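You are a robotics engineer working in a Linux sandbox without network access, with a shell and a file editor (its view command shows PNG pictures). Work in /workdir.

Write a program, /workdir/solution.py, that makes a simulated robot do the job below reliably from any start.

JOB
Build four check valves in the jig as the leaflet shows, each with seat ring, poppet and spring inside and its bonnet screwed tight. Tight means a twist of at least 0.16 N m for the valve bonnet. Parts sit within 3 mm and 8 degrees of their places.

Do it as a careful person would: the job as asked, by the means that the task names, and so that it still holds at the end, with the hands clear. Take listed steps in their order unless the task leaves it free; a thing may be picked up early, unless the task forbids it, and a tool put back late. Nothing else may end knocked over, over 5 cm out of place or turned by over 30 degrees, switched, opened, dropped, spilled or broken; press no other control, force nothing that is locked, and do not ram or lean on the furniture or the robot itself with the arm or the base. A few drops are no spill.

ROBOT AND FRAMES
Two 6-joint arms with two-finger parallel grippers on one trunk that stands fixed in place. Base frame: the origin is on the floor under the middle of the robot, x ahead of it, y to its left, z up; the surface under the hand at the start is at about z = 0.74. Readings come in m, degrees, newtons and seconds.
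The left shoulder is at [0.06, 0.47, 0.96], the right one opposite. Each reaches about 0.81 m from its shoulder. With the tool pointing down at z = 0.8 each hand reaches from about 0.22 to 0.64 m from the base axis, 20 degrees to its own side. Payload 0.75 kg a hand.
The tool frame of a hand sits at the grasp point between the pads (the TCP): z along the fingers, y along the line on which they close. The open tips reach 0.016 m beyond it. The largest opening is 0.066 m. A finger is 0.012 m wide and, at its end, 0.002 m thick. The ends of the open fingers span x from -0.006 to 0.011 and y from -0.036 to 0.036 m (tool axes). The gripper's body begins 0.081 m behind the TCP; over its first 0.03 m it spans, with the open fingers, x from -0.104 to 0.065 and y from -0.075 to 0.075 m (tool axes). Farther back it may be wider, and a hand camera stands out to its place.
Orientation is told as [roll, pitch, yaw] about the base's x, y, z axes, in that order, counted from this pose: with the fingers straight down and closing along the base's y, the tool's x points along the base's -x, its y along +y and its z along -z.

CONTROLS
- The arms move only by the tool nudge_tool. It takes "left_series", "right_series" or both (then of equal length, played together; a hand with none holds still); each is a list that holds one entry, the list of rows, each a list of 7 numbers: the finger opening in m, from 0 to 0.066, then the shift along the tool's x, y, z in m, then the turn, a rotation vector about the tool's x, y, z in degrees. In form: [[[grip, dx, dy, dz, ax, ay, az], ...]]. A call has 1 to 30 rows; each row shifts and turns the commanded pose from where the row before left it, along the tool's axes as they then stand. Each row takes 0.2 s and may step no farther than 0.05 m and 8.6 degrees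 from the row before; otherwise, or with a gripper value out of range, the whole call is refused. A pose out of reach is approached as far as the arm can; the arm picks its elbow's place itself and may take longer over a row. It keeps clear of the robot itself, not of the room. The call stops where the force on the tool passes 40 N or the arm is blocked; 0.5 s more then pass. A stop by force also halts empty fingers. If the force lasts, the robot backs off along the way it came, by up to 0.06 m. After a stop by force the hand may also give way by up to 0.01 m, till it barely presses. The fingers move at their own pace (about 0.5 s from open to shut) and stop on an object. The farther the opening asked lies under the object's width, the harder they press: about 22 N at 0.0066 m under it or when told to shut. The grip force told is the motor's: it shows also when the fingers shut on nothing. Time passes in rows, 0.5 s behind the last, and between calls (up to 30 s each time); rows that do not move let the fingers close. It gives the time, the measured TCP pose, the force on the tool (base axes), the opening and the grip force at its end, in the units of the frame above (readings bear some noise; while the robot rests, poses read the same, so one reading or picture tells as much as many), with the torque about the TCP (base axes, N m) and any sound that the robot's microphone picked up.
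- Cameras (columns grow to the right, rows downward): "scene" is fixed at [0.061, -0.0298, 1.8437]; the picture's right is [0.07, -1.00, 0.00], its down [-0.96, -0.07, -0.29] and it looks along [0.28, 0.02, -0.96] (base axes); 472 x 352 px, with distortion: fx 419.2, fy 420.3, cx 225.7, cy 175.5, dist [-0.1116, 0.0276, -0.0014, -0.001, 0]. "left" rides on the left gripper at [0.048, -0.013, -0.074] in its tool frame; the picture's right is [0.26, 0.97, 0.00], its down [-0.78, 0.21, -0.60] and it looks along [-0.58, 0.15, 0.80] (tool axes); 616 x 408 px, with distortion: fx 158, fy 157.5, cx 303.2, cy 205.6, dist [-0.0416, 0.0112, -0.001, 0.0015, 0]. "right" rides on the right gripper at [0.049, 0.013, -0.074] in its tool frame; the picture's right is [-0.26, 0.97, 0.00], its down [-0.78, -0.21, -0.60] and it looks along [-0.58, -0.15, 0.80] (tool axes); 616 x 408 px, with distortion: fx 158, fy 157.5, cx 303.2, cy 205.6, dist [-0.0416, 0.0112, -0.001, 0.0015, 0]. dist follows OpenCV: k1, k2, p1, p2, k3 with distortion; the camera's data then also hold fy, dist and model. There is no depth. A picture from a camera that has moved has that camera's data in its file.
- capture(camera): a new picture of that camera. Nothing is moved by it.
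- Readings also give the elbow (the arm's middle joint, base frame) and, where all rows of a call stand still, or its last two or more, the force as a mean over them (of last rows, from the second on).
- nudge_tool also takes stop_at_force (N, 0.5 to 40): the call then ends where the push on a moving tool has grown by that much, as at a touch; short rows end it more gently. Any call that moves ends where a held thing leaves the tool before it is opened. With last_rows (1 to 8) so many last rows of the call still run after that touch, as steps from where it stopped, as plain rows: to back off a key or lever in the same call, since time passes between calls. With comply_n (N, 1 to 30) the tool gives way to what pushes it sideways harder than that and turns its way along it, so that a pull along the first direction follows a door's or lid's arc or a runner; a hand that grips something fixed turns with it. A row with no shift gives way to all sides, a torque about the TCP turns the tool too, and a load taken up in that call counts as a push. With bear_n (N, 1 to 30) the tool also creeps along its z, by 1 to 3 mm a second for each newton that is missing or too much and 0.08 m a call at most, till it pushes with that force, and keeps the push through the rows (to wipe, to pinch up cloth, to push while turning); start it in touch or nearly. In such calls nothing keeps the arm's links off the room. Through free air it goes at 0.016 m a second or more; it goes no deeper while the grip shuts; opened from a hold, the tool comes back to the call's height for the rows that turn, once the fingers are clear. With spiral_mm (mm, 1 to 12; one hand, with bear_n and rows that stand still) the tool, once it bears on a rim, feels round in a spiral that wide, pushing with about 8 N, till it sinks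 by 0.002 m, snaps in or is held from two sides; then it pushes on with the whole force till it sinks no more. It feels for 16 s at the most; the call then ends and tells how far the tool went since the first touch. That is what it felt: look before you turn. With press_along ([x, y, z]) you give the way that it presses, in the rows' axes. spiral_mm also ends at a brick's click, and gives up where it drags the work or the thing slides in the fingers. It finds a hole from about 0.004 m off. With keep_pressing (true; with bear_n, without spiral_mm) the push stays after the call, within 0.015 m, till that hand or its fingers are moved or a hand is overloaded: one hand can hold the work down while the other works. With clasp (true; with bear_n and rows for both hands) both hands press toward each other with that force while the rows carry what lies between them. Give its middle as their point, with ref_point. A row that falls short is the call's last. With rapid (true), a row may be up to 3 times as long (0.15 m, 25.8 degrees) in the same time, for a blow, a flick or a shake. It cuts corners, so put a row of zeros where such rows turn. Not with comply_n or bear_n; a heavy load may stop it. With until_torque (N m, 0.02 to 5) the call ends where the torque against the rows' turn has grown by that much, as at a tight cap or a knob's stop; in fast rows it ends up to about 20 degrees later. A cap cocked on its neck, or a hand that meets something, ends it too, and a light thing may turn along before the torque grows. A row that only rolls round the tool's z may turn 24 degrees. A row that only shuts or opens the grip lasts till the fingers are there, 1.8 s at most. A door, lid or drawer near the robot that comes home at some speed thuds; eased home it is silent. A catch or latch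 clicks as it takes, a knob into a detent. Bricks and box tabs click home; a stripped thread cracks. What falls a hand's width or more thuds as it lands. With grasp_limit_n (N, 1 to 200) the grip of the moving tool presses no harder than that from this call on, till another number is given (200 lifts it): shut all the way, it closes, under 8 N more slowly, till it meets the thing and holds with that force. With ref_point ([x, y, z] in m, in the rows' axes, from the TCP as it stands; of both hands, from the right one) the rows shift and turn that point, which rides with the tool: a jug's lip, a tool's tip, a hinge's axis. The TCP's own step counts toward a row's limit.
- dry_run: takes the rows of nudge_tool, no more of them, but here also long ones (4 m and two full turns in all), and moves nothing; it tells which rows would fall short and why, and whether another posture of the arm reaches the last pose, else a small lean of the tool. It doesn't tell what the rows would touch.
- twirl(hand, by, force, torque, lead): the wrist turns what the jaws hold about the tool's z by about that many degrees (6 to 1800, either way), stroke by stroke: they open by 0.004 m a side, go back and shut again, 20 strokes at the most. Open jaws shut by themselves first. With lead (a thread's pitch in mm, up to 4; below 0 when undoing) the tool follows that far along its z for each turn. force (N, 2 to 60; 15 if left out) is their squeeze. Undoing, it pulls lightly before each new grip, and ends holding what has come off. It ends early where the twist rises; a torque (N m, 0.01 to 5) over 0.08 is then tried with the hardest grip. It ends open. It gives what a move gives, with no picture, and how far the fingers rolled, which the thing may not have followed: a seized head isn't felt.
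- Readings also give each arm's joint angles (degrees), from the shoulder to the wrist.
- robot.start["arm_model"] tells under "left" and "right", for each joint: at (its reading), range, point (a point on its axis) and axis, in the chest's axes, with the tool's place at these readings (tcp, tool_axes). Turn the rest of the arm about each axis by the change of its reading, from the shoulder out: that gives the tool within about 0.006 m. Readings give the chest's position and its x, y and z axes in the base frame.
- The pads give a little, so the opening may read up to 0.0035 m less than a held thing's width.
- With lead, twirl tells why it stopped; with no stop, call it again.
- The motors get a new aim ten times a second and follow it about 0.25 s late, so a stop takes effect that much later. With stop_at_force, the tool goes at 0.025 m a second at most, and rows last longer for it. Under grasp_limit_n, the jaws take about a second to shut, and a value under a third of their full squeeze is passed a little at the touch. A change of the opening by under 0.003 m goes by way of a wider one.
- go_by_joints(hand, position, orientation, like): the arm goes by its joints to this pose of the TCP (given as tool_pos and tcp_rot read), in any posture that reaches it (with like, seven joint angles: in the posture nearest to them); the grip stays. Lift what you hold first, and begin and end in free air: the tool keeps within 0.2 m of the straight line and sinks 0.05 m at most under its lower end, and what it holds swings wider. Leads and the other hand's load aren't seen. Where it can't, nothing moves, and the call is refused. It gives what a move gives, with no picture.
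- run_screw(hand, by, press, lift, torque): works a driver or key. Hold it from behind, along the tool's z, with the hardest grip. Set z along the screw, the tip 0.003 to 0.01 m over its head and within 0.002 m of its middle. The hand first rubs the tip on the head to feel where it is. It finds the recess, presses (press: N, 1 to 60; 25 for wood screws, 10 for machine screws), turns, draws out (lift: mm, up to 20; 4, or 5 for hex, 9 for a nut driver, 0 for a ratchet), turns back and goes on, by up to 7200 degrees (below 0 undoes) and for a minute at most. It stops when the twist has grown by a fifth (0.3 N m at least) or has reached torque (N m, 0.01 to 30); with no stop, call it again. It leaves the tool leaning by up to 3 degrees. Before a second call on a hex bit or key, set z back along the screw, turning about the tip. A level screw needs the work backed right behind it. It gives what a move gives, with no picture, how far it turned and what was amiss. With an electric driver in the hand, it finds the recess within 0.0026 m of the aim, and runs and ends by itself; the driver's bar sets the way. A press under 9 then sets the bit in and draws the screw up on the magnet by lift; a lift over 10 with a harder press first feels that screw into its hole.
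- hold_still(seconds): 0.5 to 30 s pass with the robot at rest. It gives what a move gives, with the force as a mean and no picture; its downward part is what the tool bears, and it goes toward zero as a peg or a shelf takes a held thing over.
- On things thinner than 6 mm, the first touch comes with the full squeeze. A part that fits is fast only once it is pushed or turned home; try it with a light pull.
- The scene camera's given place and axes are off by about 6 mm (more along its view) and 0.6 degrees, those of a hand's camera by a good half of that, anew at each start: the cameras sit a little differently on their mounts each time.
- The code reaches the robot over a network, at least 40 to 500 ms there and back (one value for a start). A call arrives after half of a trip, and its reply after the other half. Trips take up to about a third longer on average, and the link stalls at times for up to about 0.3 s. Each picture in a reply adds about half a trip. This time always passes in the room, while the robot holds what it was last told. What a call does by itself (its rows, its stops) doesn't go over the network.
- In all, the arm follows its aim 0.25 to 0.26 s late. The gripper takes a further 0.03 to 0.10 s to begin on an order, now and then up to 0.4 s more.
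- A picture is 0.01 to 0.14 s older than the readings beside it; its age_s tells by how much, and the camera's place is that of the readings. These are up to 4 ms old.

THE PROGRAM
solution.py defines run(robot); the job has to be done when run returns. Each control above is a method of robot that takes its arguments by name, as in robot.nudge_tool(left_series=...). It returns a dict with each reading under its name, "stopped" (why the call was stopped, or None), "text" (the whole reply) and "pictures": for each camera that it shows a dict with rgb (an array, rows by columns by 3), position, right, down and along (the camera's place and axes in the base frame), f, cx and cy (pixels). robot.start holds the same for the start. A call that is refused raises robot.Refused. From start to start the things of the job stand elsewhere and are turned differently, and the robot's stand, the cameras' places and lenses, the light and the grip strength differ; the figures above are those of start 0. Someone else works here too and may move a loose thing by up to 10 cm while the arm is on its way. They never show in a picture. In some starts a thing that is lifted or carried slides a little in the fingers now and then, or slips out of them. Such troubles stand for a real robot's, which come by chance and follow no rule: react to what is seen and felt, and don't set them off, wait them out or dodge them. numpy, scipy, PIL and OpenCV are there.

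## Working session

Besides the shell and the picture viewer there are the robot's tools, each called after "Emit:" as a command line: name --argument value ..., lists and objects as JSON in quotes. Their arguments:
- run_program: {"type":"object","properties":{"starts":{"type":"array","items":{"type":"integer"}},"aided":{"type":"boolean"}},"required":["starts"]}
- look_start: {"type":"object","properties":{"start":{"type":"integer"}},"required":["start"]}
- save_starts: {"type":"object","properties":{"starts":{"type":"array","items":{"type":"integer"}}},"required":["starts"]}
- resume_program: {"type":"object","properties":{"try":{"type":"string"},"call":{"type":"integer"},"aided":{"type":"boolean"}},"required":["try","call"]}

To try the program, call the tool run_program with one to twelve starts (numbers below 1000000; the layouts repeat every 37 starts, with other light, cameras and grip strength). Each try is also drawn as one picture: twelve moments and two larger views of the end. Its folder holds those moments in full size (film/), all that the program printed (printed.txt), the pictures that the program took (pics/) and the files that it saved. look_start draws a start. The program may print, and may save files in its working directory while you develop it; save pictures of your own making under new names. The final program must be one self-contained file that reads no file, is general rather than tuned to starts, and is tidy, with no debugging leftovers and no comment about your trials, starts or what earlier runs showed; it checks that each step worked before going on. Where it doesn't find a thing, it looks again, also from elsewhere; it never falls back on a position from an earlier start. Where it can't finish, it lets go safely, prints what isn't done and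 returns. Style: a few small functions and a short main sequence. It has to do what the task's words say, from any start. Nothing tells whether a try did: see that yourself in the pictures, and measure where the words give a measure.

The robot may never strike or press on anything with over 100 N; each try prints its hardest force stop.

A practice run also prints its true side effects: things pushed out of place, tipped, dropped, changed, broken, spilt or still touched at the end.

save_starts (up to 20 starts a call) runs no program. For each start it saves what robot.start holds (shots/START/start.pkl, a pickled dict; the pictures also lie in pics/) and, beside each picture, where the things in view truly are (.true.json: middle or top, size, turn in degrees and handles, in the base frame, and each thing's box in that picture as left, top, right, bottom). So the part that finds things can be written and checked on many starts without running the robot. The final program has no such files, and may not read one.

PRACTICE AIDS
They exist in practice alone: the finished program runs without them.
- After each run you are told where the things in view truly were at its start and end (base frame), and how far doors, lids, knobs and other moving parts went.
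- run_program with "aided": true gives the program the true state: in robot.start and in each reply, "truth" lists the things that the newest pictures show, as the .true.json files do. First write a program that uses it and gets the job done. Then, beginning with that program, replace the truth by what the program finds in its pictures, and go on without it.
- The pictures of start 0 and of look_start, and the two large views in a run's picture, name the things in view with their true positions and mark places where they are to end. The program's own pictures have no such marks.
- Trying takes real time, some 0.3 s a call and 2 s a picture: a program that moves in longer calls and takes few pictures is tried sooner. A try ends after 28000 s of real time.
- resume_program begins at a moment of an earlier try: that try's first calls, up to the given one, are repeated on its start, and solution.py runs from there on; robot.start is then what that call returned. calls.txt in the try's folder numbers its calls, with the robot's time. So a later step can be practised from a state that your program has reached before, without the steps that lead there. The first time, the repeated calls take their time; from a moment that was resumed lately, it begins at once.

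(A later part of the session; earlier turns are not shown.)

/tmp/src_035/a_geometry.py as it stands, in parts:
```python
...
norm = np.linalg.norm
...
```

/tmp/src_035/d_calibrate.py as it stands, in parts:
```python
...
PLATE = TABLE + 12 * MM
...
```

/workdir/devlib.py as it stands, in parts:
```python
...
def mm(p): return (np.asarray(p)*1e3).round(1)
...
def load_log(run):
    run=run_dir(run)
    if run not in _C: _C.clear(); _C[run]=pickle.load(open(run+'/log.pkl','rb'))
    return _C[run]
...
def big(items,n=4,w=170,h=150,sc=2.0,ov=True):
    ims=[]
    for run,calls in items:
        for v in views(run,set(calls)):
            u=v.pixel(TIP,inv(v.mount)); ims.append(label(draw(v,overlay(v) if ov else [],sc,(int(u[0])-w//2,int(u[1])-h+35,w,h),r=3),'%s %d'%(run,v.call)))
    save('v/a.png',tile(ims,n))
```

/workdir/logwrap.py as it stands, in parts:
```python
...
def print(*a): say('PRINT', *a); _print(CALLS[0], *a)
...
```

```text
truly, at the end (base frame, m): valve body middle [0.524, 0.135, 0.772], turned 90.0 degrees; valve body middle [0.53, 0.069, 0.774], turned -118.0 degrees; valve body middle [0.524, 0.008, 0.772], turned -150.0 degrees; valve body middle [0.524, -0.056, 0.772], turned -150.0 degrees; poppet middle [0.525, 0.135, 0.787], turned -105.0 degrees; valve spring middle [0.525, 0.135, 0.79], turned 36.0 degrees; valve bonnet middle [0.397, 0.247, 0.767], turned 71.0 degrees; valve bonnet middle [0.524, 0.008, 0.807], turned 173.0 degrees; valve bonnet middle [0.524, -0.057, 0.807], turned 67.0 degrees; valve bonnet middle [0.602, 0.034, 0.756], turned -80.0 degrees; short divider strip middle [0.418, -0.475, 0.771], turned -90.0 degrees; short divider strip middle [0.456, -0.475, 0.771], turned -90.0 degrees; short divider strip middle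 [0.494, -0.475, 0.771], turned -90.0 degrees; black kit tray middle [0.483, 0.283, 0.746], turned -90.0 degrees; blue hose plug middle [0.391, 0.522, 0.748], turned 90.0 degrees; strip rack middle [0.494, -0.475, 0.753], turned -90.0 degrees
358 trying again: the seat ring does not go in
570 trying again: the seat ring does not go in
718 trying again: the seat ring does not go in
870 trying again: the seat ring does not go in
1017 trying again: the seat ring does not go in
1167 trying again: the seat ring does not go in
1369 trying again: the seat ring does not go in
1506 trying again: the seat ring does not go in
1727 trying again: the fingers do not get down round the poppet
2246 trying again: the bonnet does not go in
2406 trying again: the bonnet does not go in
2593 trying again: the bonnet does not rest in its place
2730 trying again: the way is out of the left arm's reach
2916 trying again: the bonnet does not go in
3064 trying again: the bonnet does not go in
3216 trying again: the bonnet does not go in
3364 trying again: the bonnet does not go in
3515 trying again: the bonnet does not go in
3666 trying again: the bonnet does not go in
3818 trying again: the bonnet does not go in
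3972 trying again: the bonnet does not go in
4124 trying again: the bonnet does not go in
4278 trying again: the bonnet does not go in
4278 stopped: the bonnet does not go in
4278 not done: valve 3 from the right lacks bonnet, tightening; valve 4 from the right lacks bonnet, tightening

start 23: the program ran to its end; ended at 5328 s after 3014 calls; force stops 0; side effects: cv bonnet on the floor; picture: runs/035_start23/film.png
truly, at the start (base frame, m): valve body middle [0.419, -0.021, 0.76], turned -38.0 degrees; valve body middle [0.498, 0.205, 0.764], turned 81.0 degrees; valve body middle [0.597, 0.139, 0.764], turned -44.0 degrees; valve body middle [0.493, 0.072, 0.76], turned -132.0 degrees; seat ring middle [0.494, -0.009, 0.744], turned -12.0 degrees; seat ring middle [0.403, -0.359, 0.748], turned -80.0 degrees; seat ring middle [0.763, -0.319, 0.744], turned -24.0 degrees; seat ring middle [0.712, -0.316, 0.744], turned -32.0 degrees; poppet middle [0.444, -0.098, 0.753], turned -134.0 degrees; poppet middle [0.404, -0.195, 0.753], turned -178.0 degrees; poppet middle [0.36, -0.197, 0.753], turned 156.0 degrees; poppet middle [0.394, -0.149, 0.753], turned 111.0 degrees; valve spring middle [0.359, -0.295, 0.75], turned -56.0 degrees; valve spring middle [0.353, -0.344, 0.75], turned -82.0 degrees; valve spring middle [0.653, -0.185, 0.75], turned -11.0 degrees; valve spring middle [0.418, -0.266, 0.754], turned -172.0 degrees
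truly, at the end (base frame, m): valve body middle [0.574, -0.028, 0.772], turned -30.0 degrees; valve body middle [0.575, -0.156, 0.772], turned 149.0 degrees; valve body middle [0.574, 0.037, 0.772], turned -90.0 degrees; valve body middle [0.574, -0.092, 0.772], turned -150.0 degrees; seat ring middle [0.403, -0.359, 0.748], turned -80.0 degrees; seat ring middle [0.688, -0.284, 0.744], turned -123.0 degrees; seat ring middle [0.716, -0.316, 0.744], turned -21.0 degrees; poppet middle [0.444, -0.098, 0.753], turned -134.0 degrees; poppet middle [0.404, -0.195, 0.753], turned -178.0 degrees; poppet middle [0.36, -0.197, 0.753], turned 156.0 degrees; poppet middle [0.394, -0.149, 0.753], turned 111.0 degrees; valve spring middle [0.359, -0.295, 0.75], turned -56.0 degrees; valve spring middle [0.353, -0.344, 0.75], turned -82.0 degrees; valve spring middle [0.475, -0.144, 0.75], turned 8.0 degrees; valve spring middle [0.418, -0.266, 0.754], turned -172.0 degrees; valve bonnet middle [0.412, 0.191, 0.767], turned 100.0 degrees
74 trying again: the bonnet was not gripped well
150 trying again: stopped in row 13 (left hand): the held thing left the tool; the commanded pose is now the measured one
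606 trying again: the way is out of the right arm's reach
851 trying again: the seat ring does not go in
1099 trying again: the seat ring does not go in
1336 trying again: the seat ring does not go in
1574 trying again: the seat ring does not go in
1805 trying again: the seat ring does not go in
2050 trying again: the seat ring does not go in
2165 trying again: the seat ring is no longer where it was
2397 trying again: the seat ring does not go in
2642 trying again: the seat ring does not go in
2769 trying again: stopped in row 1 (right hand): the held thing left the tool; the commanded pose is now the measured one
2991 trying again: the seat ring does not go in
2991 stopped: the seat ring does not go in
2991 not done: valve 1 from the right lacks seat ring, poppet, spring, bonnet, tightening; valve 2 from the right lacks seat ring, poppet, spring, bonnet, tightening; valve 3 from the right lacks seat ring, poppet, spring, bonnet, tightening; valve 4 from the right lacks seat ring, poppet, spring, bonnet, tightening

start 24: the program ran to its end; ended at 4542 s after 3422 calls; force stops 0; side effects: none; picture: runs/035_start24/film.png
truly, at the start (base frame, m): valve body middle [0.354, 0.421, 0.76], turned 71.0 degrees; valve body middle [0.424, 0.1, 0.76], turned 81.0 degrees; valve body middle [0.558, 0.286, 0.764], turned -13.0 degrees; valve body middle [0.378, 0.008, 0.76], turned -154.0 degrees; seat ring middle [0.666, -0.361, 0.744], turned -5.0 degrees; seat ring middle [0.48, -0.14, 0.748], turned 54.0 degrees; seat ring middle [0.431, 0.167, 0.744], turned 145.0 degrees; seat ring middle [0.597, 0.078, 0.744], turned 135.0 degrees; poppet middle [0.309, -0.301, 0.753], turned -85.0 degrees; poppet middle [0.603, -0.042, 0.753],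 turned -118.0 degrees; poppet middle [0.435, 0.033, 0.753], turned -98.0 degrees; poppet middle [0.505, -0.193, 0.757], turned -78.0 degrees; valve spring middle [0.406, -0.082, 0.75], turned 134.0 degrees; valve spring middle [0.483, -0.28, 0.754], turned -153.0 degrees; valve spring middle [0.45, -0.374, 0.75], turned 36.0 degrees; valve spring middle [0.356, -0.359, 0.75], turned -100.0 degrees
truly, at the end (base frame, m): valve body middle [0.524, 0.135, 0.772], turned 90.0 degrees; valve body middle [0.524, 0.072, 0.772], turned 90.0 degrees; valve body middle [0.523, 0.008, 0.772], turned -30.0 degrees; valve body middle [0.524, -0.056, 0.772], turned -150.0 degrees; valve bonnet middle [0.524, 0.135, 0.807], turned -80.0 degrees; valve bonnet middle [0.524, -0.056, 0.807], turned 136.0 degrees; valve bonnet middle [0.523, 0.008, 0.807], turned -9.0 degrees; valve bonnet middle [0.524, 0.072, 0.807], turned 105.0 degrees; short divider strip middle [0.418, -0.475, 0.771], turned -90.0 degrees; blue hose plug middle [0.391, 0.468, 0.748], turned 90.0 degrees; short divider strip middle [0.456, -0.475, 0.771], turned -90.0 degrees; black kit tray middle [0.474, 0.295, 0.746], turned -90.0 degrees; short divider strip middle [0.494, -0.475, 0.771], turned -90.0 degrees; blue hose plug middle [0.391, 0.522, 0.748], turned 90.0 degrees; strip rack middle [0.494, -0.475, 0.753], turned -90.0 degrees; blue kit tray middle [0.473, -0.214, 0.746], turned -90.0 degrees
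214 trying again: the body has slid in the fingers
468 trying again: the seat ring does not go in
484 trying again: the seat ring is no longer where it was
630 trying again: the seat ring does not go in
788 trying again: the seat ring does not go in
931 trying again: the seat ring does not go in
1076 trying again: the seat ring does not go in
1234 trying again: the seat ring does not go in
1382 trying again: the seat ring does not go in
1536 trying again: the seat ring does not go in
1695 trying again: the seat ring does not go in
1797 trying again: stopped in row 1 (right hand): the held thing left the tool; the commanded pose is now the measured one
2035 trying again: the seat ring does not go in
2169 trying again: the seat ring does not go in
2338 trying again: the seat ring does not go in
2557 trying again: the seat ring does not go in
3106 trying again: the spring does not rest in its place
```

```bash
cd /workdir && awk '/STEP fit seat/{f=1} f' runs/035_start17/log.txt | cut -c1-230 | head -48
```

```text
424 STEP fit seat ring 1 t=641
424  pick seat ring left (25, -45) [410.1  65.2 742. ] yaw -39.5 tilt 0.0 1.00
427    loose [409.5  63.7 741.8] yaw 0.0 tilt 0.0 0.77 T[2.5 1.3] z[-12.  -4.] tilt 0 yaw -148.0
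429    loose [410.2  63.3 740.2] yaw 0.0 tilt 0.0 0.80 T[1.8 1.7] z[-12.  -4.] tilt 0 yaw -148.0
433      centre 0.2,0.8,11.0 -2.2,1.3,6.1 0.8,-1.1,5.6 -0.3,-0.5,1.9 -1.0,0.7,-1.1
434    loose [410.9  63.4 739.8] yaw 0.0 tilt 0.0 0.86 T[1.1 1.6] z[-12.  -4.] tilt 0 yaw -148.0
438      centre -1.8,0.7,0.3 -0.3,0.9,0.3 -1.6,0.8,-1.2 1.0,0.4,-0.5 0.3,-0.3,-0.4
440      sink 0.0,0.0,2.4 0.1,0.3,1.9 -0.3,0.6,0.0 fz 5
440    closed in [ 0.   0.3 -0.3]
441    shut 19.1 [411.3  61.8 745.2]
442    load [ 1.8  0.1 -1.1] change [-0.5  0.6 -0.1] [-0.1  0.2  0. ] 0.72 w 19.1 T[ 2.2 -0.4] z[-12.  -4.] tilt 0 yaw -149.0
442    gripped 19.1 23.3 [ 1.8  0.1 -1.1]
442  insert 1 -45
445    load [ 1.7 -0.  -1. ] change [-0.1 -0.2 -0. ] [0.4 0.3 0. ] 0.73 w 19.1 T[ 2.2 -0.8] z[57. 65.] tilt 0 yaw -149.0
445    target [ 0.2 -0.1] 0.60 jig 0.89 off [ 0.6 -0.4  0.9] AT [ 0.5 -0.6 57.9]
447    load [ 1.6 -0.1 -1. ] change [-0.1 -0.1  0. ] [0.2 0.4 0. ] 0.72 w 19.1 T[2.3 0.5] z[48. 56.] tilt 1 yaw -149.0
447    target [ 0.2 -0.1] 0.62 jig 0.89 off [ 0.4 -0.4  1. ] AT [ 0.5 -0.8 48.6]
455      centre 0.5,-0.8,5.9 0.1,0.7,1.4 -1.0,1.3,-2.7 -0.2,-1.3,-2.3 -0.3,-1.0,-2.5 -1.1,0.4,-3.4 0.1,1.0,-3.4 0.1,1.0,-3.5 0.0,-0.3,-3.2
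457      sink 0.0,0.0,5.0 1.0,-1.0,5.1 2.2,-2.0,5.2 fz 7
458    load [ 1.8 -0.3 -1. ] change [-0.1 -0.1 -0.1] [-0.3 -0.5  0. ] 0.60 w 19.1 T[ 1.8 -0. ] z[38. 47.] tilt 2 yaw -149.0
458    target [ 0.1 -0.7] 0.43 jig 0.86 off [ 0.4 -0.4  1. ] AT [ 2.1 -1.7 39.6]
458    FELT seat ring [ 2.1 -1.7 39.6] False error [ 0. -0. -0.] tips 45.2 [ 4.7 -4.4  6.8]
460    load [ 1.7 -0.3 -1.1] change [ 0.1 -0.   0.1] [0.1 0.2 0. ] 0.70 w 19.1 T[1.9 0.5] z[50. 59.] tilt 2 yaw -149.0
460    target [ 0.1 -0.5] 0.57 jig 0.91 off [ 0.5 -0.5  0.8] AT [-0.1  0.6 51.1]
468      centre -0.3,0.7,8.6 1.8,0.7,10.3 1.9,-1.1,11.4 2.1,-2.1,13.9 2.0,-2.2,14.1 -0.5,-1.0,12.9 1.4,0.0,12.9 0.5,-2.0,13.4 1.0,-1.1,11.6
473      sink 0.0,0.0,19.6 -0.5,0.5,15.2 -0.5,0.8,11.3 -0.2,0.3,7.5 0.5,-0.1,5.7 2.0,-1.2,5.8 fz 7
474    load [ 1.6 -0.2 -1.1] change [0.1 0.  0. ] [-0.  -0.1  0. ] 0.65 w 19.1 T[ 1.7 -0.7] z[40. 48.] tilt 2 yaw -149.0
474    target [ 0.2 -0.3] 0.44 jig 0.86 off [ 0.5 -0.3  1.1] AT [ 3.  -2.5 40.6]
474    FELT seat ring [ 3.  -2.5 40.6] False error [-0.2  0.1  0.2] tips 46.1 [-1.8  2.5  7.2]
476    load [ 1.7 -0.2 -1. ] change [-0.1 -0.  -0. ] [0.  0.1 0. ] 0.70 w 19.1 T[ 2.1 -0.5] z[50. 58.] tilt 2 yaw -149.0
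476    target [ 0.  -0.4] 0.64 jig 0.89 off [ 0.5 -0.2  0.8] AT [ 0.9 -0.5 50. ]
484      centre 0.9,-0.5,7.3 -0.4,-0.3,6.7 0.1,-0.3,7.2 0.1,-1.4,7.6 1.7,-1.0,6.9 0.0,-0.8,5.6 0.7,0.7,5.5 0.3,-1.9,5.8 -0.1,-0.1,4.1
488      sink 0.0,0.0,12.3 -0.1,0.3,8.5 0.7,-0.5,7.2 1.2,-0.7,5.6 2.4,-2.1,5.7 fz 7
489    load [ 1.6 -0.1 -1.1] change [0.1 0.  0. ] [-0.2 -0.1  0. ] 0.60 w 19.1 T[1.7 0.4] z[39. 49.] tilt 3 yaw -148.0
489    target [ 0.3 -0.5] 0.46 jig 0.87 off [ 0.4 -0.4  1. ] AT [ 2.  -2.3 40.3]
489    FELT seat ring [ 2.  -2.3 40.3] False error [ 0. -0. -0.] tips 45.8 [-10.4  11.2   7.2]
491    load [ 1.7 -0.1 -1. ] change [-0.1  0.  -0.1] [-0.   0.1  0. ] 0.72 w 19.1 T[2.4 0.5] z[47. 56.] tilt 2 yaw -149.0
491    target [ 0.1 -0.4] 0.65 jig 0.89 off [ 0.4 -0.4  0.8] AT [ 0.4  0.5 47.9]
499      centre 0.5,0.4,5.0 1.2,0.9,5.6 2.1,-1.9,7.4 -0.1,-0.6,6.3 0.8,0.1,7.0 1.3,-2.0,8.0 1.1,-1.0,6.9 0.7,-0.5,6.5 -0.1,0.2,5.6
503      sink 0.0,0.0,13.9 -0.2,0.3,9.5 -0.3,0.5,5.0 0.5,-0.5,4.1 2.4,-2.0,4.2 fz 6
504    load [ 1.8 -0.3 -1. ] change [-0.1 -0.  -0.1] [-0.4 -0.3  0. ] 0.65 w 19.1 T[ 1.8 -0.2] z[38. 47.] tilt 2 yaw -149.0
504    target [ 0.2 -0.7] 0.42 jig 0.86 off [ 0.5 -0.5  1.2] AT [ 2.  -1.5 38.9]
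504    FELT seat ring [ 2.  -1.5 38.9] False error [ 0.2 -0.1 -0.2] tips 44.6 [-7.1  7.4  6.5]
506    load [ 1.7 -0.3 -1. ] change [ 0.  -0.   0.1] [0.3 0.1 0. ] 0.66 w 19.1 T[ 2.3 -0.3] z[49. 58.] tilt 2 yaw -149.0
506    target [ 0.3 -0.5] 0.56 jig 0.88 off [ 0.3 -0.5  1. ] AT [ 0.4 -0.7 50. ]
514      centre 0.4,-0.7,7.3 -0.7,-0.8,8.7 1.2,-1.0,9.7 0.3,-2.3,10.5 2.0,-0.7,10.8 0.2,-1.3,9.9 0.6,-0.2,8.1 0.1,-1.1,8.3 1.6,-0.5,8.7
519      sink 0.0,0.0,16.9 0.6,-0.8,16.2 0.7,-0.6,11.2 1.1,-0.6,6.0 1.7,-1.3,6.0 2.1,-1.9,5.9 fz 9
520    load [ 1.6 -0.2 -1.1] change [0.1 0.  0. ] [0.1 0.1 0. ] 0.62 w 19.1 T[ 2.3 -0.6] z[39. 49.] tilt 3 yaw -149.0
```

```bash
cd /workdir && cat > t82.py <<'E'
from devlib import *
import sys
run=sys.argv[1]; a,b=int(sys.argv[2]),int(sys.argv[3]); name=sys.argv[4]
for n,k,r in load_log(run):
    if n=='capture' and a<=r['call']<=b:
        T=r.get('truth') or []
        R=[t for t in T if name in t['name'] and t['centre'][2]>.775]
        if R:
            R=max(R,key=lambda t:t['centre'][2]); B=min([t for t in T if 'body' in t['name'] and t is not R],key=lambda t:norm(np.array(t['centre'][:2])-R['centre'][:2]),default=None)
            if B: print(r['call'],mm(np.array(R['centre'])-B['centre'])[:2],mm(np.array(R['foot_top_z'])-PLATE),R['tilt'],R.get('size'),mm(B['centre']))
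E
python t82.py 35:17 444 560 ring; grep CONFIRM runs/035_start17/log.txt | cut -c1-150; python -c "
from devlib import *
big([('35:17',[447,458,474,489,504,520])],n=3,w=110,h=100,sc=4)"
```

```text
445 [ 2. -3.] [57. 65.] 0 [0.021, 0.021, 0.008] [524.   8. 772.]
447 [ 2. -2.] [48. 56.] 1 [0.021, 0.021, 0.008] [524.   8. 772.]
458 [ 2. -3.] [38. 47.] 2 [0.021, 0.021, 0.008] [525.   7. 773.]
460 [ 1. -1.] [50. 59.] 2 [0.021, 0.021, 0.008] [524.   8. 772.]
474 [ 3. -4.] [40. 48.] 2 [0.021, 0.021, 0.008] [525.   7. 773.]
476 [ 2. -3.] [50. 58.] 2 [0.021, 0.021, 0.008] [524.   8. 772.]
489 [ 2. -3.] [39. 49.] 3 [0.021, 0.021, 0.008] [525.   7. 773.]
491 [ 2. -1.] [47. 56.] 2 [0.021, 0.021, 0.008] [524.   8. 772.]
504 [ 2. -3.] [38. 47.] 2 [0.021, 0.021, 0.008] [525.   7. 774.]
506 [ 2. -3.] [49. 58.] 2 [0.021, 0.021, 0.008] [524.   8. 772.]
520 [ 5. -5.] [39. 49.] 3 [0.021, 0.021, 0.008] [524.   8. 772.]
522 [ 2. -2.] [48. 57.] 2 [0.021, 0.021, 0.008] [524.   8. 772.]
535 [ 4. -4.] [39. 49.] 3 [0.021, 0.021, 0.008] [525.   7. 772.]
537 [ 0. -1.] [45. 54.] 2 [0.021, 0.021, 0.008] [524.   8. 772.]
550 [ 3. -3.] [39. 48.] 3 [0.021, 0.021, 0.008] [524.   7. 772.]
552 [ 2. -1.] [46. 55.] 2 [0.021, 0.021, 0.008] [524.   8. 772.]
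147    CONFIRM body 1 [-0.1 -0.2 -0.4] yaw -2.6 tilt 0.0 0.68 T[1.  1.6] z[ 0. 40.] tilt 0 yaw -93.0
186    CONFIRM body 0 [-0.2  0.3 -0.1] yaw 0.0 tilt 0.0 0.63 T[0.6 1.6] z[ 0. 40.] tilt 0 yaw 90.0
391    CONFIRM body 2 [-0.1 -0.2 -0.1] yaw 4.0 tilt 0.0 0.60 T[1.4 1.6] z[ 0. 40.] tilt 0 yaw -148.0
424    CONFIRM body 3 [-0.3  0.   0.1] yaw 3.7 tilt 0.0 0.50 T[1.8 1.6] z[ 0. 40.] tilt 0 yaw -90.0
```

View /workdir/v/a.png

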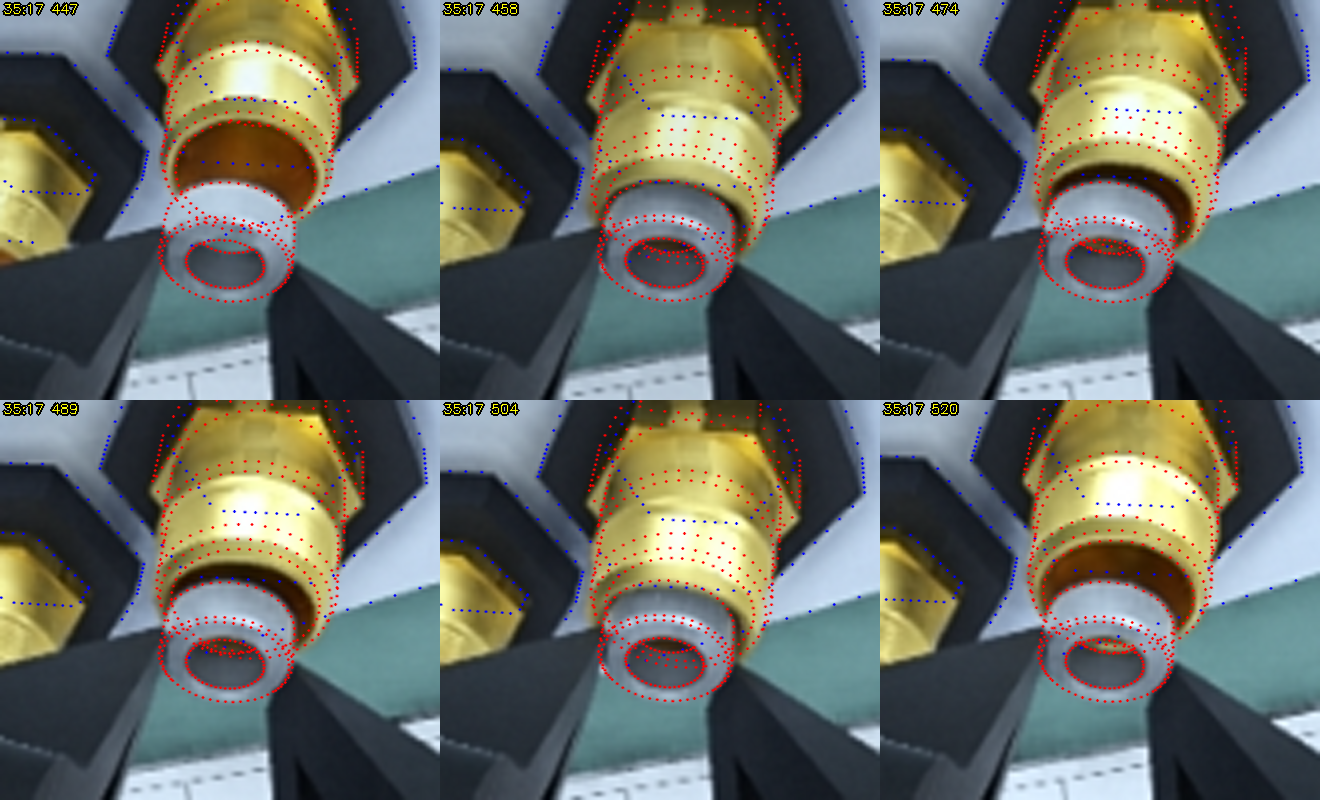

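```bash
cd /workdir && cat t65.py | head -60; sed -n '/^def feel_in\|^def insert/,/^def sight_placed/p' /tmp/src_027/g_steps.py | head -70
```

```text
# vision error of the load relative to its valve, against truth, at hover looks
from devlib import *
import re
R={}
for run in sorted(glob.glob('runs/%03d_*'%int(sys.argv[1]))):
    L=load_log(run); truth={}; last=None
    for n,k,r in L:
        if r.get('truth'): last=r['truth']
        if 'call' in r: truth[r['call']]=last
    kind=None
    for l in open(run+'/log.txt'):
        w=l.split()
        if len(w)<2: continue
        if w[1]=='pick': kind=w[2]; side=w[4] if kind=='seat' else w[3]; lean=int(re.search(r'\((\d+)',l).group(1))
        if w[1]=='insert': n=int(w[2]); hd=float(w[3]); first_=True; B=None
        if w[1]=='target' and kind!='body':
            at_=np.array(re.search(r'AT \[(.*?)\]',l).group(1).split(),float); T=truth[int(w[0])]
            if at_[2]<(50 if kind=='spring' else 42): continue
            name={'seat':'seat ring'}.get(kind,kind)
            ld=[t for t in T if name in t['name'] and t['foot_top_z'][0]>PLATE+.036]
            if len(ld)!=1: continue
            ld=ld[0]; bs=[t for t in T if 'body' in t['name'] and norm(np.subtract(t['centre'],ld['centre'])[:2])<.01]
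            if not bs: continue
            d=(np.array(ld['centre'])-bs[0]['centre'])*1e3; H={'seat':8,'poppet':26,'spring':21,'bonnet':46}[kind]
            d[2]=(ld['centre'][2]-PLATE)*1e3-H/2
            e=d-np.array([-at_[1],at_[0],at_[2]]); a=np.radians(hd)
            R.setdefault(kind,[]).append((int(run.split('start')[1]),side=='left',lean,e[0]*np.cos(a)+e[1]*np.sin(a),-e[0]*np.sin(a)+e[1]*np.cos(a),e[2]))
np.set_printoptions(precision=1)
for k,r in R.items():
    r=np.array(r); print(k,len(r),'mean',r[:,3:].mean(0),'sd',r[:,3:].std(0),'corr',np.corrcoef(r[:,3],r[:,5])[0,1].round(2))
    print('   ',' '.join('%d%s:%s'%(s,'RL'[int(h)],r[(r[:,0]==s)&(r[:,1]==h),3:].mean(0)) for s,h in sorted(set(map(tuple,r[:,:2])))))
def insert(bench, hand, n, heading):
    """Carry the load to a nest, feel it in, and let go once it is seen to be inside."""
    kind, keyed = hand.load.kind, hand.load.kind is BODY
    bench.travel(hand, holding_over(hand, bench.nests[n], kind.entry + 14 * MM, heading, keyed))
    place = sight_target(bench, hand, n, slid=True)
    for _ in range(6):
        hand.move(holding_over(hand, place, kind.entry + 5 * MM, heading, keyed), rests=1)
        place = sight_target(bench, hand, n)
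        hand.settle(holding_over(hand, place, kind.entry + 2.5 * MM, heading, keyed), 0.6 * MM, 1.5 * MM, 10)
        lower(hand, place, kind.release, heading, keyed, 3 * MM)
        miss = load_over(hand, sight_target(bench, hand, n))
        if miss[2] < (kind.entry + kind.release) / 2 + MM and norm(miss[:2]) < 2.2 * MM:
            return let_go(hand)
    raise Mishap(f"the {kind.name} does not go in")


def sight_placed(bench, hand, kind, n, heights):
```

```bash
cd /workdir && sed -e 's/np.array(\[-at_\[1\],at_\[0\],at_\[2\]\])/at_/' -e "s/int(re.search(r'\\\\((\\\\d+)',l).group(1))/int(re.search(r'\\\\((-?\\\\d+)',l).group(1))/" -e 's/if at_\[2\]<(50 if kind==.spring. else 42)/if at_[2]<(53 if kind=="spring" else 45)/' t65.py > t83.py && python t83.py 35; echo; python t65.py 27; sed -n '/^def lower/,/^def insert/p' /tmp/src_027/g_steps.py;  grep -A3 "^RING\|^POPPET\|^SPRING" /tmp/src_027/e_parts.py | grep Shape
```

```text
seat 987 mean [-0.1 -0.2 -0.9] sd [1.3 0.6 0.9] corr 0.02
    13R:[ 0.7 -0.  -0.5] 13L:[ 0.2 -0.4 -0.9] 14R:[-0.9  0.4 -1.6] 14L:[ 0.8 -1.8 -0.1] 16R:[ 0.8 -0.5 -1.6] 17R:[-1.6 -0.2 -0.6] 17L:[ 1.9 -0.6  0.2] 18R:[ 0.3  0.1 -0.6] 19R:[-0.4 -0.4 -0.9] 20R:[-0.1  0.2 -1.1] 20L:[ 0.2 -0.6 -0.6] 21R:[ 0.5 -0.1 -1.2] 21L:[-0.4 -0.7 -0.4] 22R:[-0.9  0.  -1.3] 22L:[ 1.8 -0.8 -0.4] 23R:[ 0.  -0.4 -0.9] 24R:[-0.7  0.2 -0.7] 24L:[ 0.4 -0.8 -0.5]
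poppet 53 mean [-0.1 -0.3  1.3] sd [0.9 0.6 2.3] corr -0.12
    13R:[0.3 0.3 0.3] 13L:[ 0.2 -0.9  0.1] 19R:[-0.2 -0.5  2.5] 22R:[-0.8  0.3 -0.2] 22L:[ 1.6 -1.   0.4] 24R:[-0.  -1.2 -0.2] 24L:[ 0.1 -0.5 -0.4]
spring 37 mean [-0.  -0.2 -1.1] sd [0.8 0.6 1. ] corr -0.59
    13R:[ 0.3 -0.1 -1.3] 22R:[-0.6 -0.2 -1. ] 22L:[ 0.3 -0.5 -0.9] 24R:[-0.2 -0.2 -1.3] 24L:[-1.  -0.1 -0.3]
bonnet 2 mean [-0.  -0.3 -0.8] sd [0.2 0.1 0.4] corr 1.0
    24L:[-0.  -0.3 -0.8]

seat 77 mean [-1.   0.   0.4] sd [1.  1.  0.8] corr -0.36
    13R:[-1.3  0.1  0.1] 14R:[-0.9  1.1 -0.2] 16R:[-0.6 -0.   0.1] 16L:[0.1 1.9 1. ] 17R:[-1.5 -0.   0.3] 17L:[ 0.2 -1.2  0.6] 18R:[-0.5  0.9  0.5] 19R:[-0.8 -0.4  0.2] 19L:[-2.   0.5  0.7] 20R:[-0.6  0.7 -0.8] 20L:[-0.2 -0.7  0.8] 22R:[-2.   0.5  0.4] 22L:[-0.4 -1.4  0.8] 23R:[-1.8  0.4  0.4] 23L:[-2.4  1.   0.2] 24R:[-2.4  0.7  2. ] 24L:[-1.4 -1.4  0.8]
poppet 63 mean [ 1.3 -0.1 -0.9] sd [1.2 0.8 1.1] corr 0.1
    13R:[ 1.1 -0.5 -1.4] 13L:[ 0.6  0.7 -1.8] 17R:[ 0.2  0.2 -0.9] 17L:[ 3.6 -0.2 -0.4] 18R:[ 1.7 -0.1 -1.8] 19R:[ 1.3 -0.9 -1.1] 19L:[ 1.6  2.2 -0.2] 22R:[ 0.3  0.4 -1. ] 22L:[ 2.3 -1.  -2. ] 23R:[ 1.4 -0.5 -1. ] 23L:[3.3 2.  1.9] 24R:[ 0.4 -0.2 -0.3] 24L:[ 1.1 -0.3 -0.9]
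spring 80 mean [-1.5  0.2  1.2] sd [1.4 0.9 1.1] corr -0.23
    13R:[-0.3  0.1  0.3] 17R:[-1.4  0.3  0.6] 17L:[ 0.5 -1.2  0.9] 18R:[-0.9  0.8  0.8] 19R:[-1.  -0.1  1.3] 19L:[-6.5 -0.6  1.6] 22R:[-2.3 -0.   0.7] 22L:[-0.9 -1.2  1.7] 23R:[-1.7  0.8  0.4] 24R:[-1.9  0.5  1.8]
bonnet 4 mean [ 1.1 -0.8 -0.9] sd [0.5 0.2 0.3] corr 0.92
    19R:[ 1.3 -1.  -0.8] 24L:[ 0.8 -0.7 -1. ]
def lower(hand, place, height, heading, keyed=False, wiggle=0):
    """Lower the load by small steps until its foot is at this height over a place, or rests on something."""
    stalls = 0
    for _ in range(20):
        before = load_over(hand, place)[2]
        if before < height + 0.7 * MM or stalls == 3:
            break
        hand.move(holding_over(hand, place, max(before - (3 + stalls) * MM, height - MM), heading, keyed), learn=0, sinking=True)
        if wiggle and stalls and before - load_over(hand, place)[2] < 0.6 * MM and before > height + 2.5 * MM:
            hand.wiggle(wiggle + stalls * MM)
        stalls = stalls + 1 if before - load_over(hand, place)[2] < 0.6 * MM else 0


def let_go(hand):
    """Ease off, open and rise."""
    kind, hand.load = hand.load.kind, None
    hand.steer([hand.joints], learn=0)
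    hand.set_grip(kind.opening)
    hand.rise(kind.height - kind.grip_height + 0.03)


def set_down(bench, hand, place, heading):
    """Stand the load on the table, or just beside that place if something else has come to stand there."""
    bench.travel(hand, holding_over(hand, place, 60 * MM, heading))
    view = hand.look()
    sight_load(hand, view, shifts=SLID)
    bench.notice([row for row in detect(view) if row[0] > 0.84])
    if any(apart_by(part.pose, place) < part.kind.radius + hand.load.kind.radius + 4 * MM for part in bench.loose):
        place = free_spot(bench, hand, lean_of(hand.pose), hand.load.kind)
        bench.travel(hand, holding_over(hand, place, 60 * MM, heading))
    hand.move(holding_over(hand, place, 14 * MM, heading), rests=1)
    sight_load(hand, hand.look(), shifts=SLID)
    lower(hand, place, -6 * MM, heading)
    bench.loose.append(Part(hand.load.kind, frame(place[:3, 3], np.radians(yaw_of(hand.pose @ hand.load.pose)) * UP)))
    let_go(hand)


# ---------------------------------------------------------------- putting a part in its valve

def covers_of(bench, n, count=None):
    return [(NEST, bench.nests[n])] + [(part.kind.shape, part.pose) for part in bench.valves[n][:count]]


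def look_at_jig(bench, hand):
    """Take a picture, and correct the arm's readings by where it shows the jig."""
    view = hand.look()
    plain = view.hidden.copy()
    for part in bench.parts:
        view.hide(at(part.pose, part.kind.shape.points))
    if hand.load:
        view.hide(at(hand.load.pose, hand.load.kind.shape.points), inv(hand.mount))
    seen, _, share = track_jig(view, inv(view.pose) @ bench.jig, (5, 3, 2, 1.5))
    if share < 0.45:
        raise Mishap("the jig is not where it was")
    hand.offset = bench.jig @ inv(view.pose @ seen) @ hand.offset
    view.pose, view.hidden = bench.jig @ inv(seen), plain
    return view


def sight_target(bench, hand, n, slid=False):
    """Look at the load and at what it is to go in or on. Gives the pose, on the nest's floor, to centre it on."""
    view, place = look_at_jig(bench, hand), bench.nests[n].copy()
    if sight_load(hand, view, covers_of(bench, n), SLID if slid else STILL) < 0.3 and slid:
        raise Mishap(f"the {hand.load.kind.name} is not seen in the fingers")
    if bench.valves[n]:
        index = 2 if hand.load.kind is SPRING else 0
        guide = bench.valves[n][index]
        pose, share = track(view, guide.kind, guide.pose, [1, 1, 0.5, 0, 0, 2 * guide.kind.six_sided], covers_of(bench, n, index))
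        place[:2, 3] = (pose if share > 0.35 else guide.pose)[:2, 3]
    return place


def insert(bench, hand, n, heading):
            Shape((48, [(10.5, 0), (10.5, 6.8), (10, 7.3), (6.1, 7.3), (6.1, 0)])),
              Shape((48, [(9.25, 0), (10, 0.8), (10, 5.4), (4.6, 5.4), (4.6, 23.6), (3.5, 26), (0, 26), (0, 0)])),
              Shape((48, [(7.75, 0), (7.75, 20), (5.6, 20), (5.6, 0)])),
```

```bash
cd /workdir && for s in 18 23; do awk '/STEP fit seat/{f=1} f' runs/035_start$s/log.txt | grep -v "load \[\|loose" | cut -c1-200 | head -24; echo; done; python t82.py 35:18 280 345 ring
```

```text
273 STEP fit seat ring 3 t=547
273  pick seat ring right (15, 25) [ 477.6 -323.4  742. ] yaw 0.0 tilt 0.0 1.11
281      centre 0.6,0.4,9.7 0.5,-0.3,5.5 -1.2,-0.7,2.2 -0.8,0.5,-0.9
284      centre -0.8,0.5,0.2 -0.4,-1.0,-0.2 -0.7,0.5,-0.2
287      sink 0.0,0.0,2.6 -0.1,-0.0,1.3 -0.1,-0.0,0.8 0.2,-0.1,-0.9 fz 5
287    closed in [-0.5  0.4 -1.2]
288    shut 19.4 [ 476.  -321.9  749.6]
289    gripped 19.4 29.2 [-0.2 -0.3 -1.6]
289  insert 3 40
293    target [-0.4 -0.1] 0.57 jig 0.96 off [ 0.6 -0.4  0.9] AT [ 1.9 -1.  55.3]
295    target [-0.4 -0.1] 0.59 jig 0.96 off [ 0.6 -0.3  1.1] AT [-0.7  0.7 49.7]
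303      centre -0.7,0.7,7.0 -0.1,1.5,6.6 0.4,1.1,6.4 0.3,-0.0,6.1 1.4,1.4,5.2 1.1,0.8,6.8 1.0,1.7,6.7 1.0,1.4,6.4 0.4,0.3,5.7
307      sink 0.0,0.0,12.2 -0.2,-0.2,11.1 -0.4,-0.2,5.7 0.4,0.5,3.7 1.2,1.5,3.5 fz 6
308    target [-0.1  0.5] 0.45 jig 0.98 off [ 0.5 -0.2  0.9] AT [ 1.   1.1 39.4]
308    FELT seat ring [ 1.   1.1 39.4] False error [ 0.  0. -0.] tips 43.3 [-6.  -8.4  6.2]
310    target [-0.1  0.3] 0.56 jig 0.96 off [ 0.7 -0.1  1.3] AT [-0.2 -0.5 47.2]
318      centre -0.2,-0.5,4.5 2.1,0.9,6.5 2.1,1.8,7.6 0.4,0.6,7.2 1.1,0.8,7.9 0.9,1.7,9.9 0.9,1.9,8.8 1.4,0.2,8.2 0.7,0.6,8.2
322      sink 0.0,0.0,14.7 0.8,0.7,14.9 0.5,0.3,9.2 1.4,1.3,6.9 1.6,1.4,5.1 fz 6
323    target [-0.1  0.2] 0.46 jig 0.99 off [0.7 0.  0.9] AT [ 2.2  2.4 41.1]
323    FELT seat ring [ 2.2  2.4 41.1] False error [ 0.  0. -0.] tips 44.8 [-12.  -15.5   6.4]
325    target [0.1 0.4] 0.50 jig 0.95 off [ 0.7 -0.2  0.8] AT [-2.5 -1.6 43.2]
330      centre -2.2,-1.5,0.1 0.6,0.2,3.1 1.1,0.8,1.3 -0.2,0.8,-0.4 -0.4,0.8,-0.7 0.0,0.3,-1.8
333      sink 0.0,0.0,4.9 0.3,0.3,4.9 0.6,0.2,2.7 0.8,0.6,2.7 fz 8
334    target [-0.1  0.4] 0.40 jig 0.96 off [0.6 0.2 0.9] AT [ 0.7  1.  39.1]

511 STEP fit seat ring 2 t=990
511  pick seat ring right (30, 25) [ 712.1 -313.4  742. ] yaw 0.0 tilt 0.0 1.08
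520      centre -1.5,-1.3,11.3 0.2,-0.7,8.8 0.5,-0.3,5.8 1.3,0.5,4.4 -0.6,0.1,0.2
523      centre -1.2,0.1,1.7 0.1,-0.4,1.4 0.0,0.1,0.4
524      sink 0.0,0.0,3.2 -1.1,-0.1,-0.9 fz 5
524    closed in [-1.1 -0.1 -1.2]
525    shut 19.2 [ 712.7 -314.2  743.8]
526    gripped 19.2 33.0 [-1.4 -0.3 -0.8]
526  insert 2 40
530    target [0.  0.5] 0.65 jig 0.92 off [1.2 0.4 0.9] AT [ 0.8 -0.4 52.2]
532    target [0.1 0.5] 0.60 jig 0.91 off [1.3 0.3 0.5] AT [ 0.2 -0.6 47.1]
535      centre 0.2,-0.6,4.4 -0.1,0.6,0.3 -1.5,-0.1,-1.9 -0.2,-0.2,-3.2
538      sink 0.0,0.0,6.9 -0.1,-0.1,3.7 0.4,0.2,3.6 0.7,0.8,3.2 fz 5
539    target [0.2 0.4] 0.66 jig 0.90 off [1.5 0.5 0.7] AT [ 0.5  0.8 35.9]
539    FELT seat ring [ 0.5  0.8 35.9] False error [ 0.  0. -0.] tips 43.4 [-10.6  -9.    5. ]
541    target [-0.4 -0.3] 0.65 jig 0.92 off [1.2 0.3 0.5] AT [ 0.6  1.3 52.5]
549      centre 1.2,1.7,9.4 0.5,0.4,8.6 0.7,0.6,8.8 0.3,0.8,7.8 -0.1,-0.1,7.7 0.6,0.9,8.7 1.4,1.2,8.9 1.1,0.4,8.5 1.5,1.1,8.6
555      sink 0.0,0.0,19.1 -0.3,-0.2,17.0 0.3,0.3,13.1 -0.6,-0.5,6.4 -0.2,0.1,3.7 0.4,0.6,3.4 0.9,0.9,3.2 fz 7
556    target [0.7 0.3] 0.53 jig 0.90 off [1.  0.3 0.6] AT [ 0.5  1.  35.9]
556    FELT seat ring [ 0.5  1.  35.9] False error [ 0.5  0.3 -0.4] tips 43.4 [-9.8 -8.4  6.7]
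558    target [0.4 0.2] 0.59 jig 0.92 off [1.3 0.5 0.5] AT [ 2.5  2.1 41.1]
566      centre -1.1,-0.0,1.2 0.2,0.1,1.6 0.6,-0.1,1.1 1.0,-0.0,1.0 1.1,1.0,1.2 1.2,1.0,1.0 1.5,0.9,0.9 1.1,0.9,0.5 0.1,0.0,0.1
568      sink 0.0,0.0,7.5 -0.2,-0.2,7.5 0.0,-0.1,7.4 fz 12
569    target [ 0.4 -0. ] 0.58 jig 0.92 off [1.3 0.5 0.7] AT [ 3.9  2.3 40.4]

293 [2. 0.] [54. 62.] 1 [0.021, 0.021, 0.008] [474. -14. 772.]
295 [0. 2.] [49. 57.] 0 [0.021, 0.021, 0.008] [474. -14. 772.]
308 [0. 1.] [38. 46.] 1 [0.021, 0.021, 0.008] [475. -13. 772.]
310 [1. 0.] [46. 54.] 0 [0.021, 0.021, 0.008] [474. -14. 772.]
323 [3. 2.] [40. 48.] 1 [0.021, 0.021, 0.008] [474. -13. 772.]
325 [-2.  0.] [42. 51.] 1 [0.021, 0.021, 0.008] [474. -14. 772.]
334 [1. 1.] [38. 46.] 1 [0.021, 0.021, 0.008] [474. -13. 772.]
336 [2. 1.] [53. 61.] 1 [0.021, 0.021, 0.008] [474. -14. 772.]
```

```bash
cd /workdir && cat t66.py | head -40; python t66.py 27 2>&1 | cut -c1-220 | tail -30; grep "^RING\|^POPPET\|^SPRING\|^BODY\|^BONNET" /tmp/src_027/e_parts.py
```

```text
from devlib import *
import re,collections
S=collections.defaultdict(list)
for run in sorted(glob.glob('runs/%03d_*'%int(sys.argv[1]))):
    cur=None
    for l in open(run+'/log.txt'):
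        w=l.split()
        if len(w)<2: continue
        if w[1]=='pick': kind=w[2]; cur=None
        if w[1]=='set_down': cur=None
        if w[1]=='insert': cur=[run.split('start')[1]+'/'+w[0],0,0,[]]; S[kind].append(cur)
        if cur and w[1]=='lower': cur[1]+=1
        if cur and w[1]=='wiggle': cur[2]+=1
        if cur and w[1]=='lowered': cur[3].append(re.search(r'\[(.*?)\]',l).group(1).split()[2])
for k,r in S.items():
    print(k,len(r),'clean',sum(c[1]==1 and c[2]==0 for c in r),'|',' '.join('%s:%dw%d(%s)'%(c[0],c[1],c[2],','.join(c[3])) for c in r if not(c[1]==1 and c[2]==0)))
# standing parts: bias of the last loose sighting in z by kind, near the jig
Z=collections.defaultdict(list)
for run in sorted(glob.glob('runs/%03d_*'%int(sys.argv[1]))):
    seq=[]
    for l in open(run+'/log.txt'):
        w=l.split()
        if len(w)<2: continue
        if w[1]=='pick': kind=w[2]; seq=[]
        if w[1]=='loose' and 'T[' in l:
            p=np.array(re.search(r'\[(.*?)\]',l).group(1).split(),float); z=float(re.search(r'z\[(.*?)\]',l).group(1).split()[0])+752
            if abs(z-742)<4: seq.append(p[2]-z)
        if w[1]=='gripped' and len(seq)>2: Z[kind].append((seq[0],seq[1],seq[-1]))
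for k,z in Z.items(): print(k,len(z),np.mean(z,0).round(1),np.std(z,0).round(1))
body 47 clean 30 | 14/220:1w1(0.1) 15/71:1w1(0.6) 15/157:1w1(0.5) 16/158:1w1(-0.2) 17/131:1w1(0.5) 18/182:1w1(0.2) 18/209:1w1(0.4) 20/190:1w1(-1.1) 20/245:1w1(-1.1) 21/558:1w1(-0.3) 21/586:1w1(-0.) 22/99:1w1(-0.9) 23/95:
seat 40 clean 35 | 13/400:2w0(36.5,36.7) 14/406:0w0() 16/306:0w0() 20/393:0w0() 23/329:3w0(38.,38.,38.2)
poppet 30 clean 21 | 17/620:6w15(40.4,39.,39.2,38.3,38.1,38.3) 17/801:1w4(32.8) 17/845:1w1(31.7) 18/667:1w1(28.9) 19/411:2w2(24.5,31.6) 23/511:1w3(29.9) 23/572:1w1(30.2) 24/433:6w15(34.8,34.4,33.6,34.1,33.6,34.) 24/569:1
spring 32 clean 23 | 17/943:2w0(29.3,32.8) 19/546:1w8(35.7) 22/510:2w1(31.2,32.2) 23/637:1w1(33.2) 24/720:6w13(36.8,37.3,37.3,37.4,37.1,37.5) 24/852:6w13(37.4,37.9,37.5,37.8,37.6,37.4) 24/979:6w14(36.9,37.6,37.8,37.8,37.
bonnet 16 clean 10 | 17/1046:1w1(34.4) 18/862:0w0() 19/1035:1w1(34.7) 22/660:1w1(34.3) 23/727:1w3(34.8) 24/1625:6w22(41.4,38.3,38.3,38.5,39.5,39.4)
seat 47 [-0.2 -0.6 -0.9] [1.2 1.2 1.2]
body 56 [-0.6 -1.  -1. ] [1.2 1.  1. ]
poppet 37 [1.  1.  0.9] [1.3 1.1 0.8]
spring 37 [-1.  -1.4 -1.1] [1.5 1.4 1.2]
bonnet 8 [-0.4 -0.7 -0.9] [1.8 2.  1.9]
BODY = Kind("body", "brass", (21, 29.5), (10.4, 0, 0),
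RING = Kind("seat ring", "white", (5.7, 20), (40, 36, 14),
POPPET = Kind("poppet", "steel", (16, 9), (40, 31, 22),
SPRING = Kind("spring", "dark", (13, 14.5), (48, 33, 28),
BONNET = Kind("bonnet", "brass", (13, 34), (40, 32.5, 33),
```

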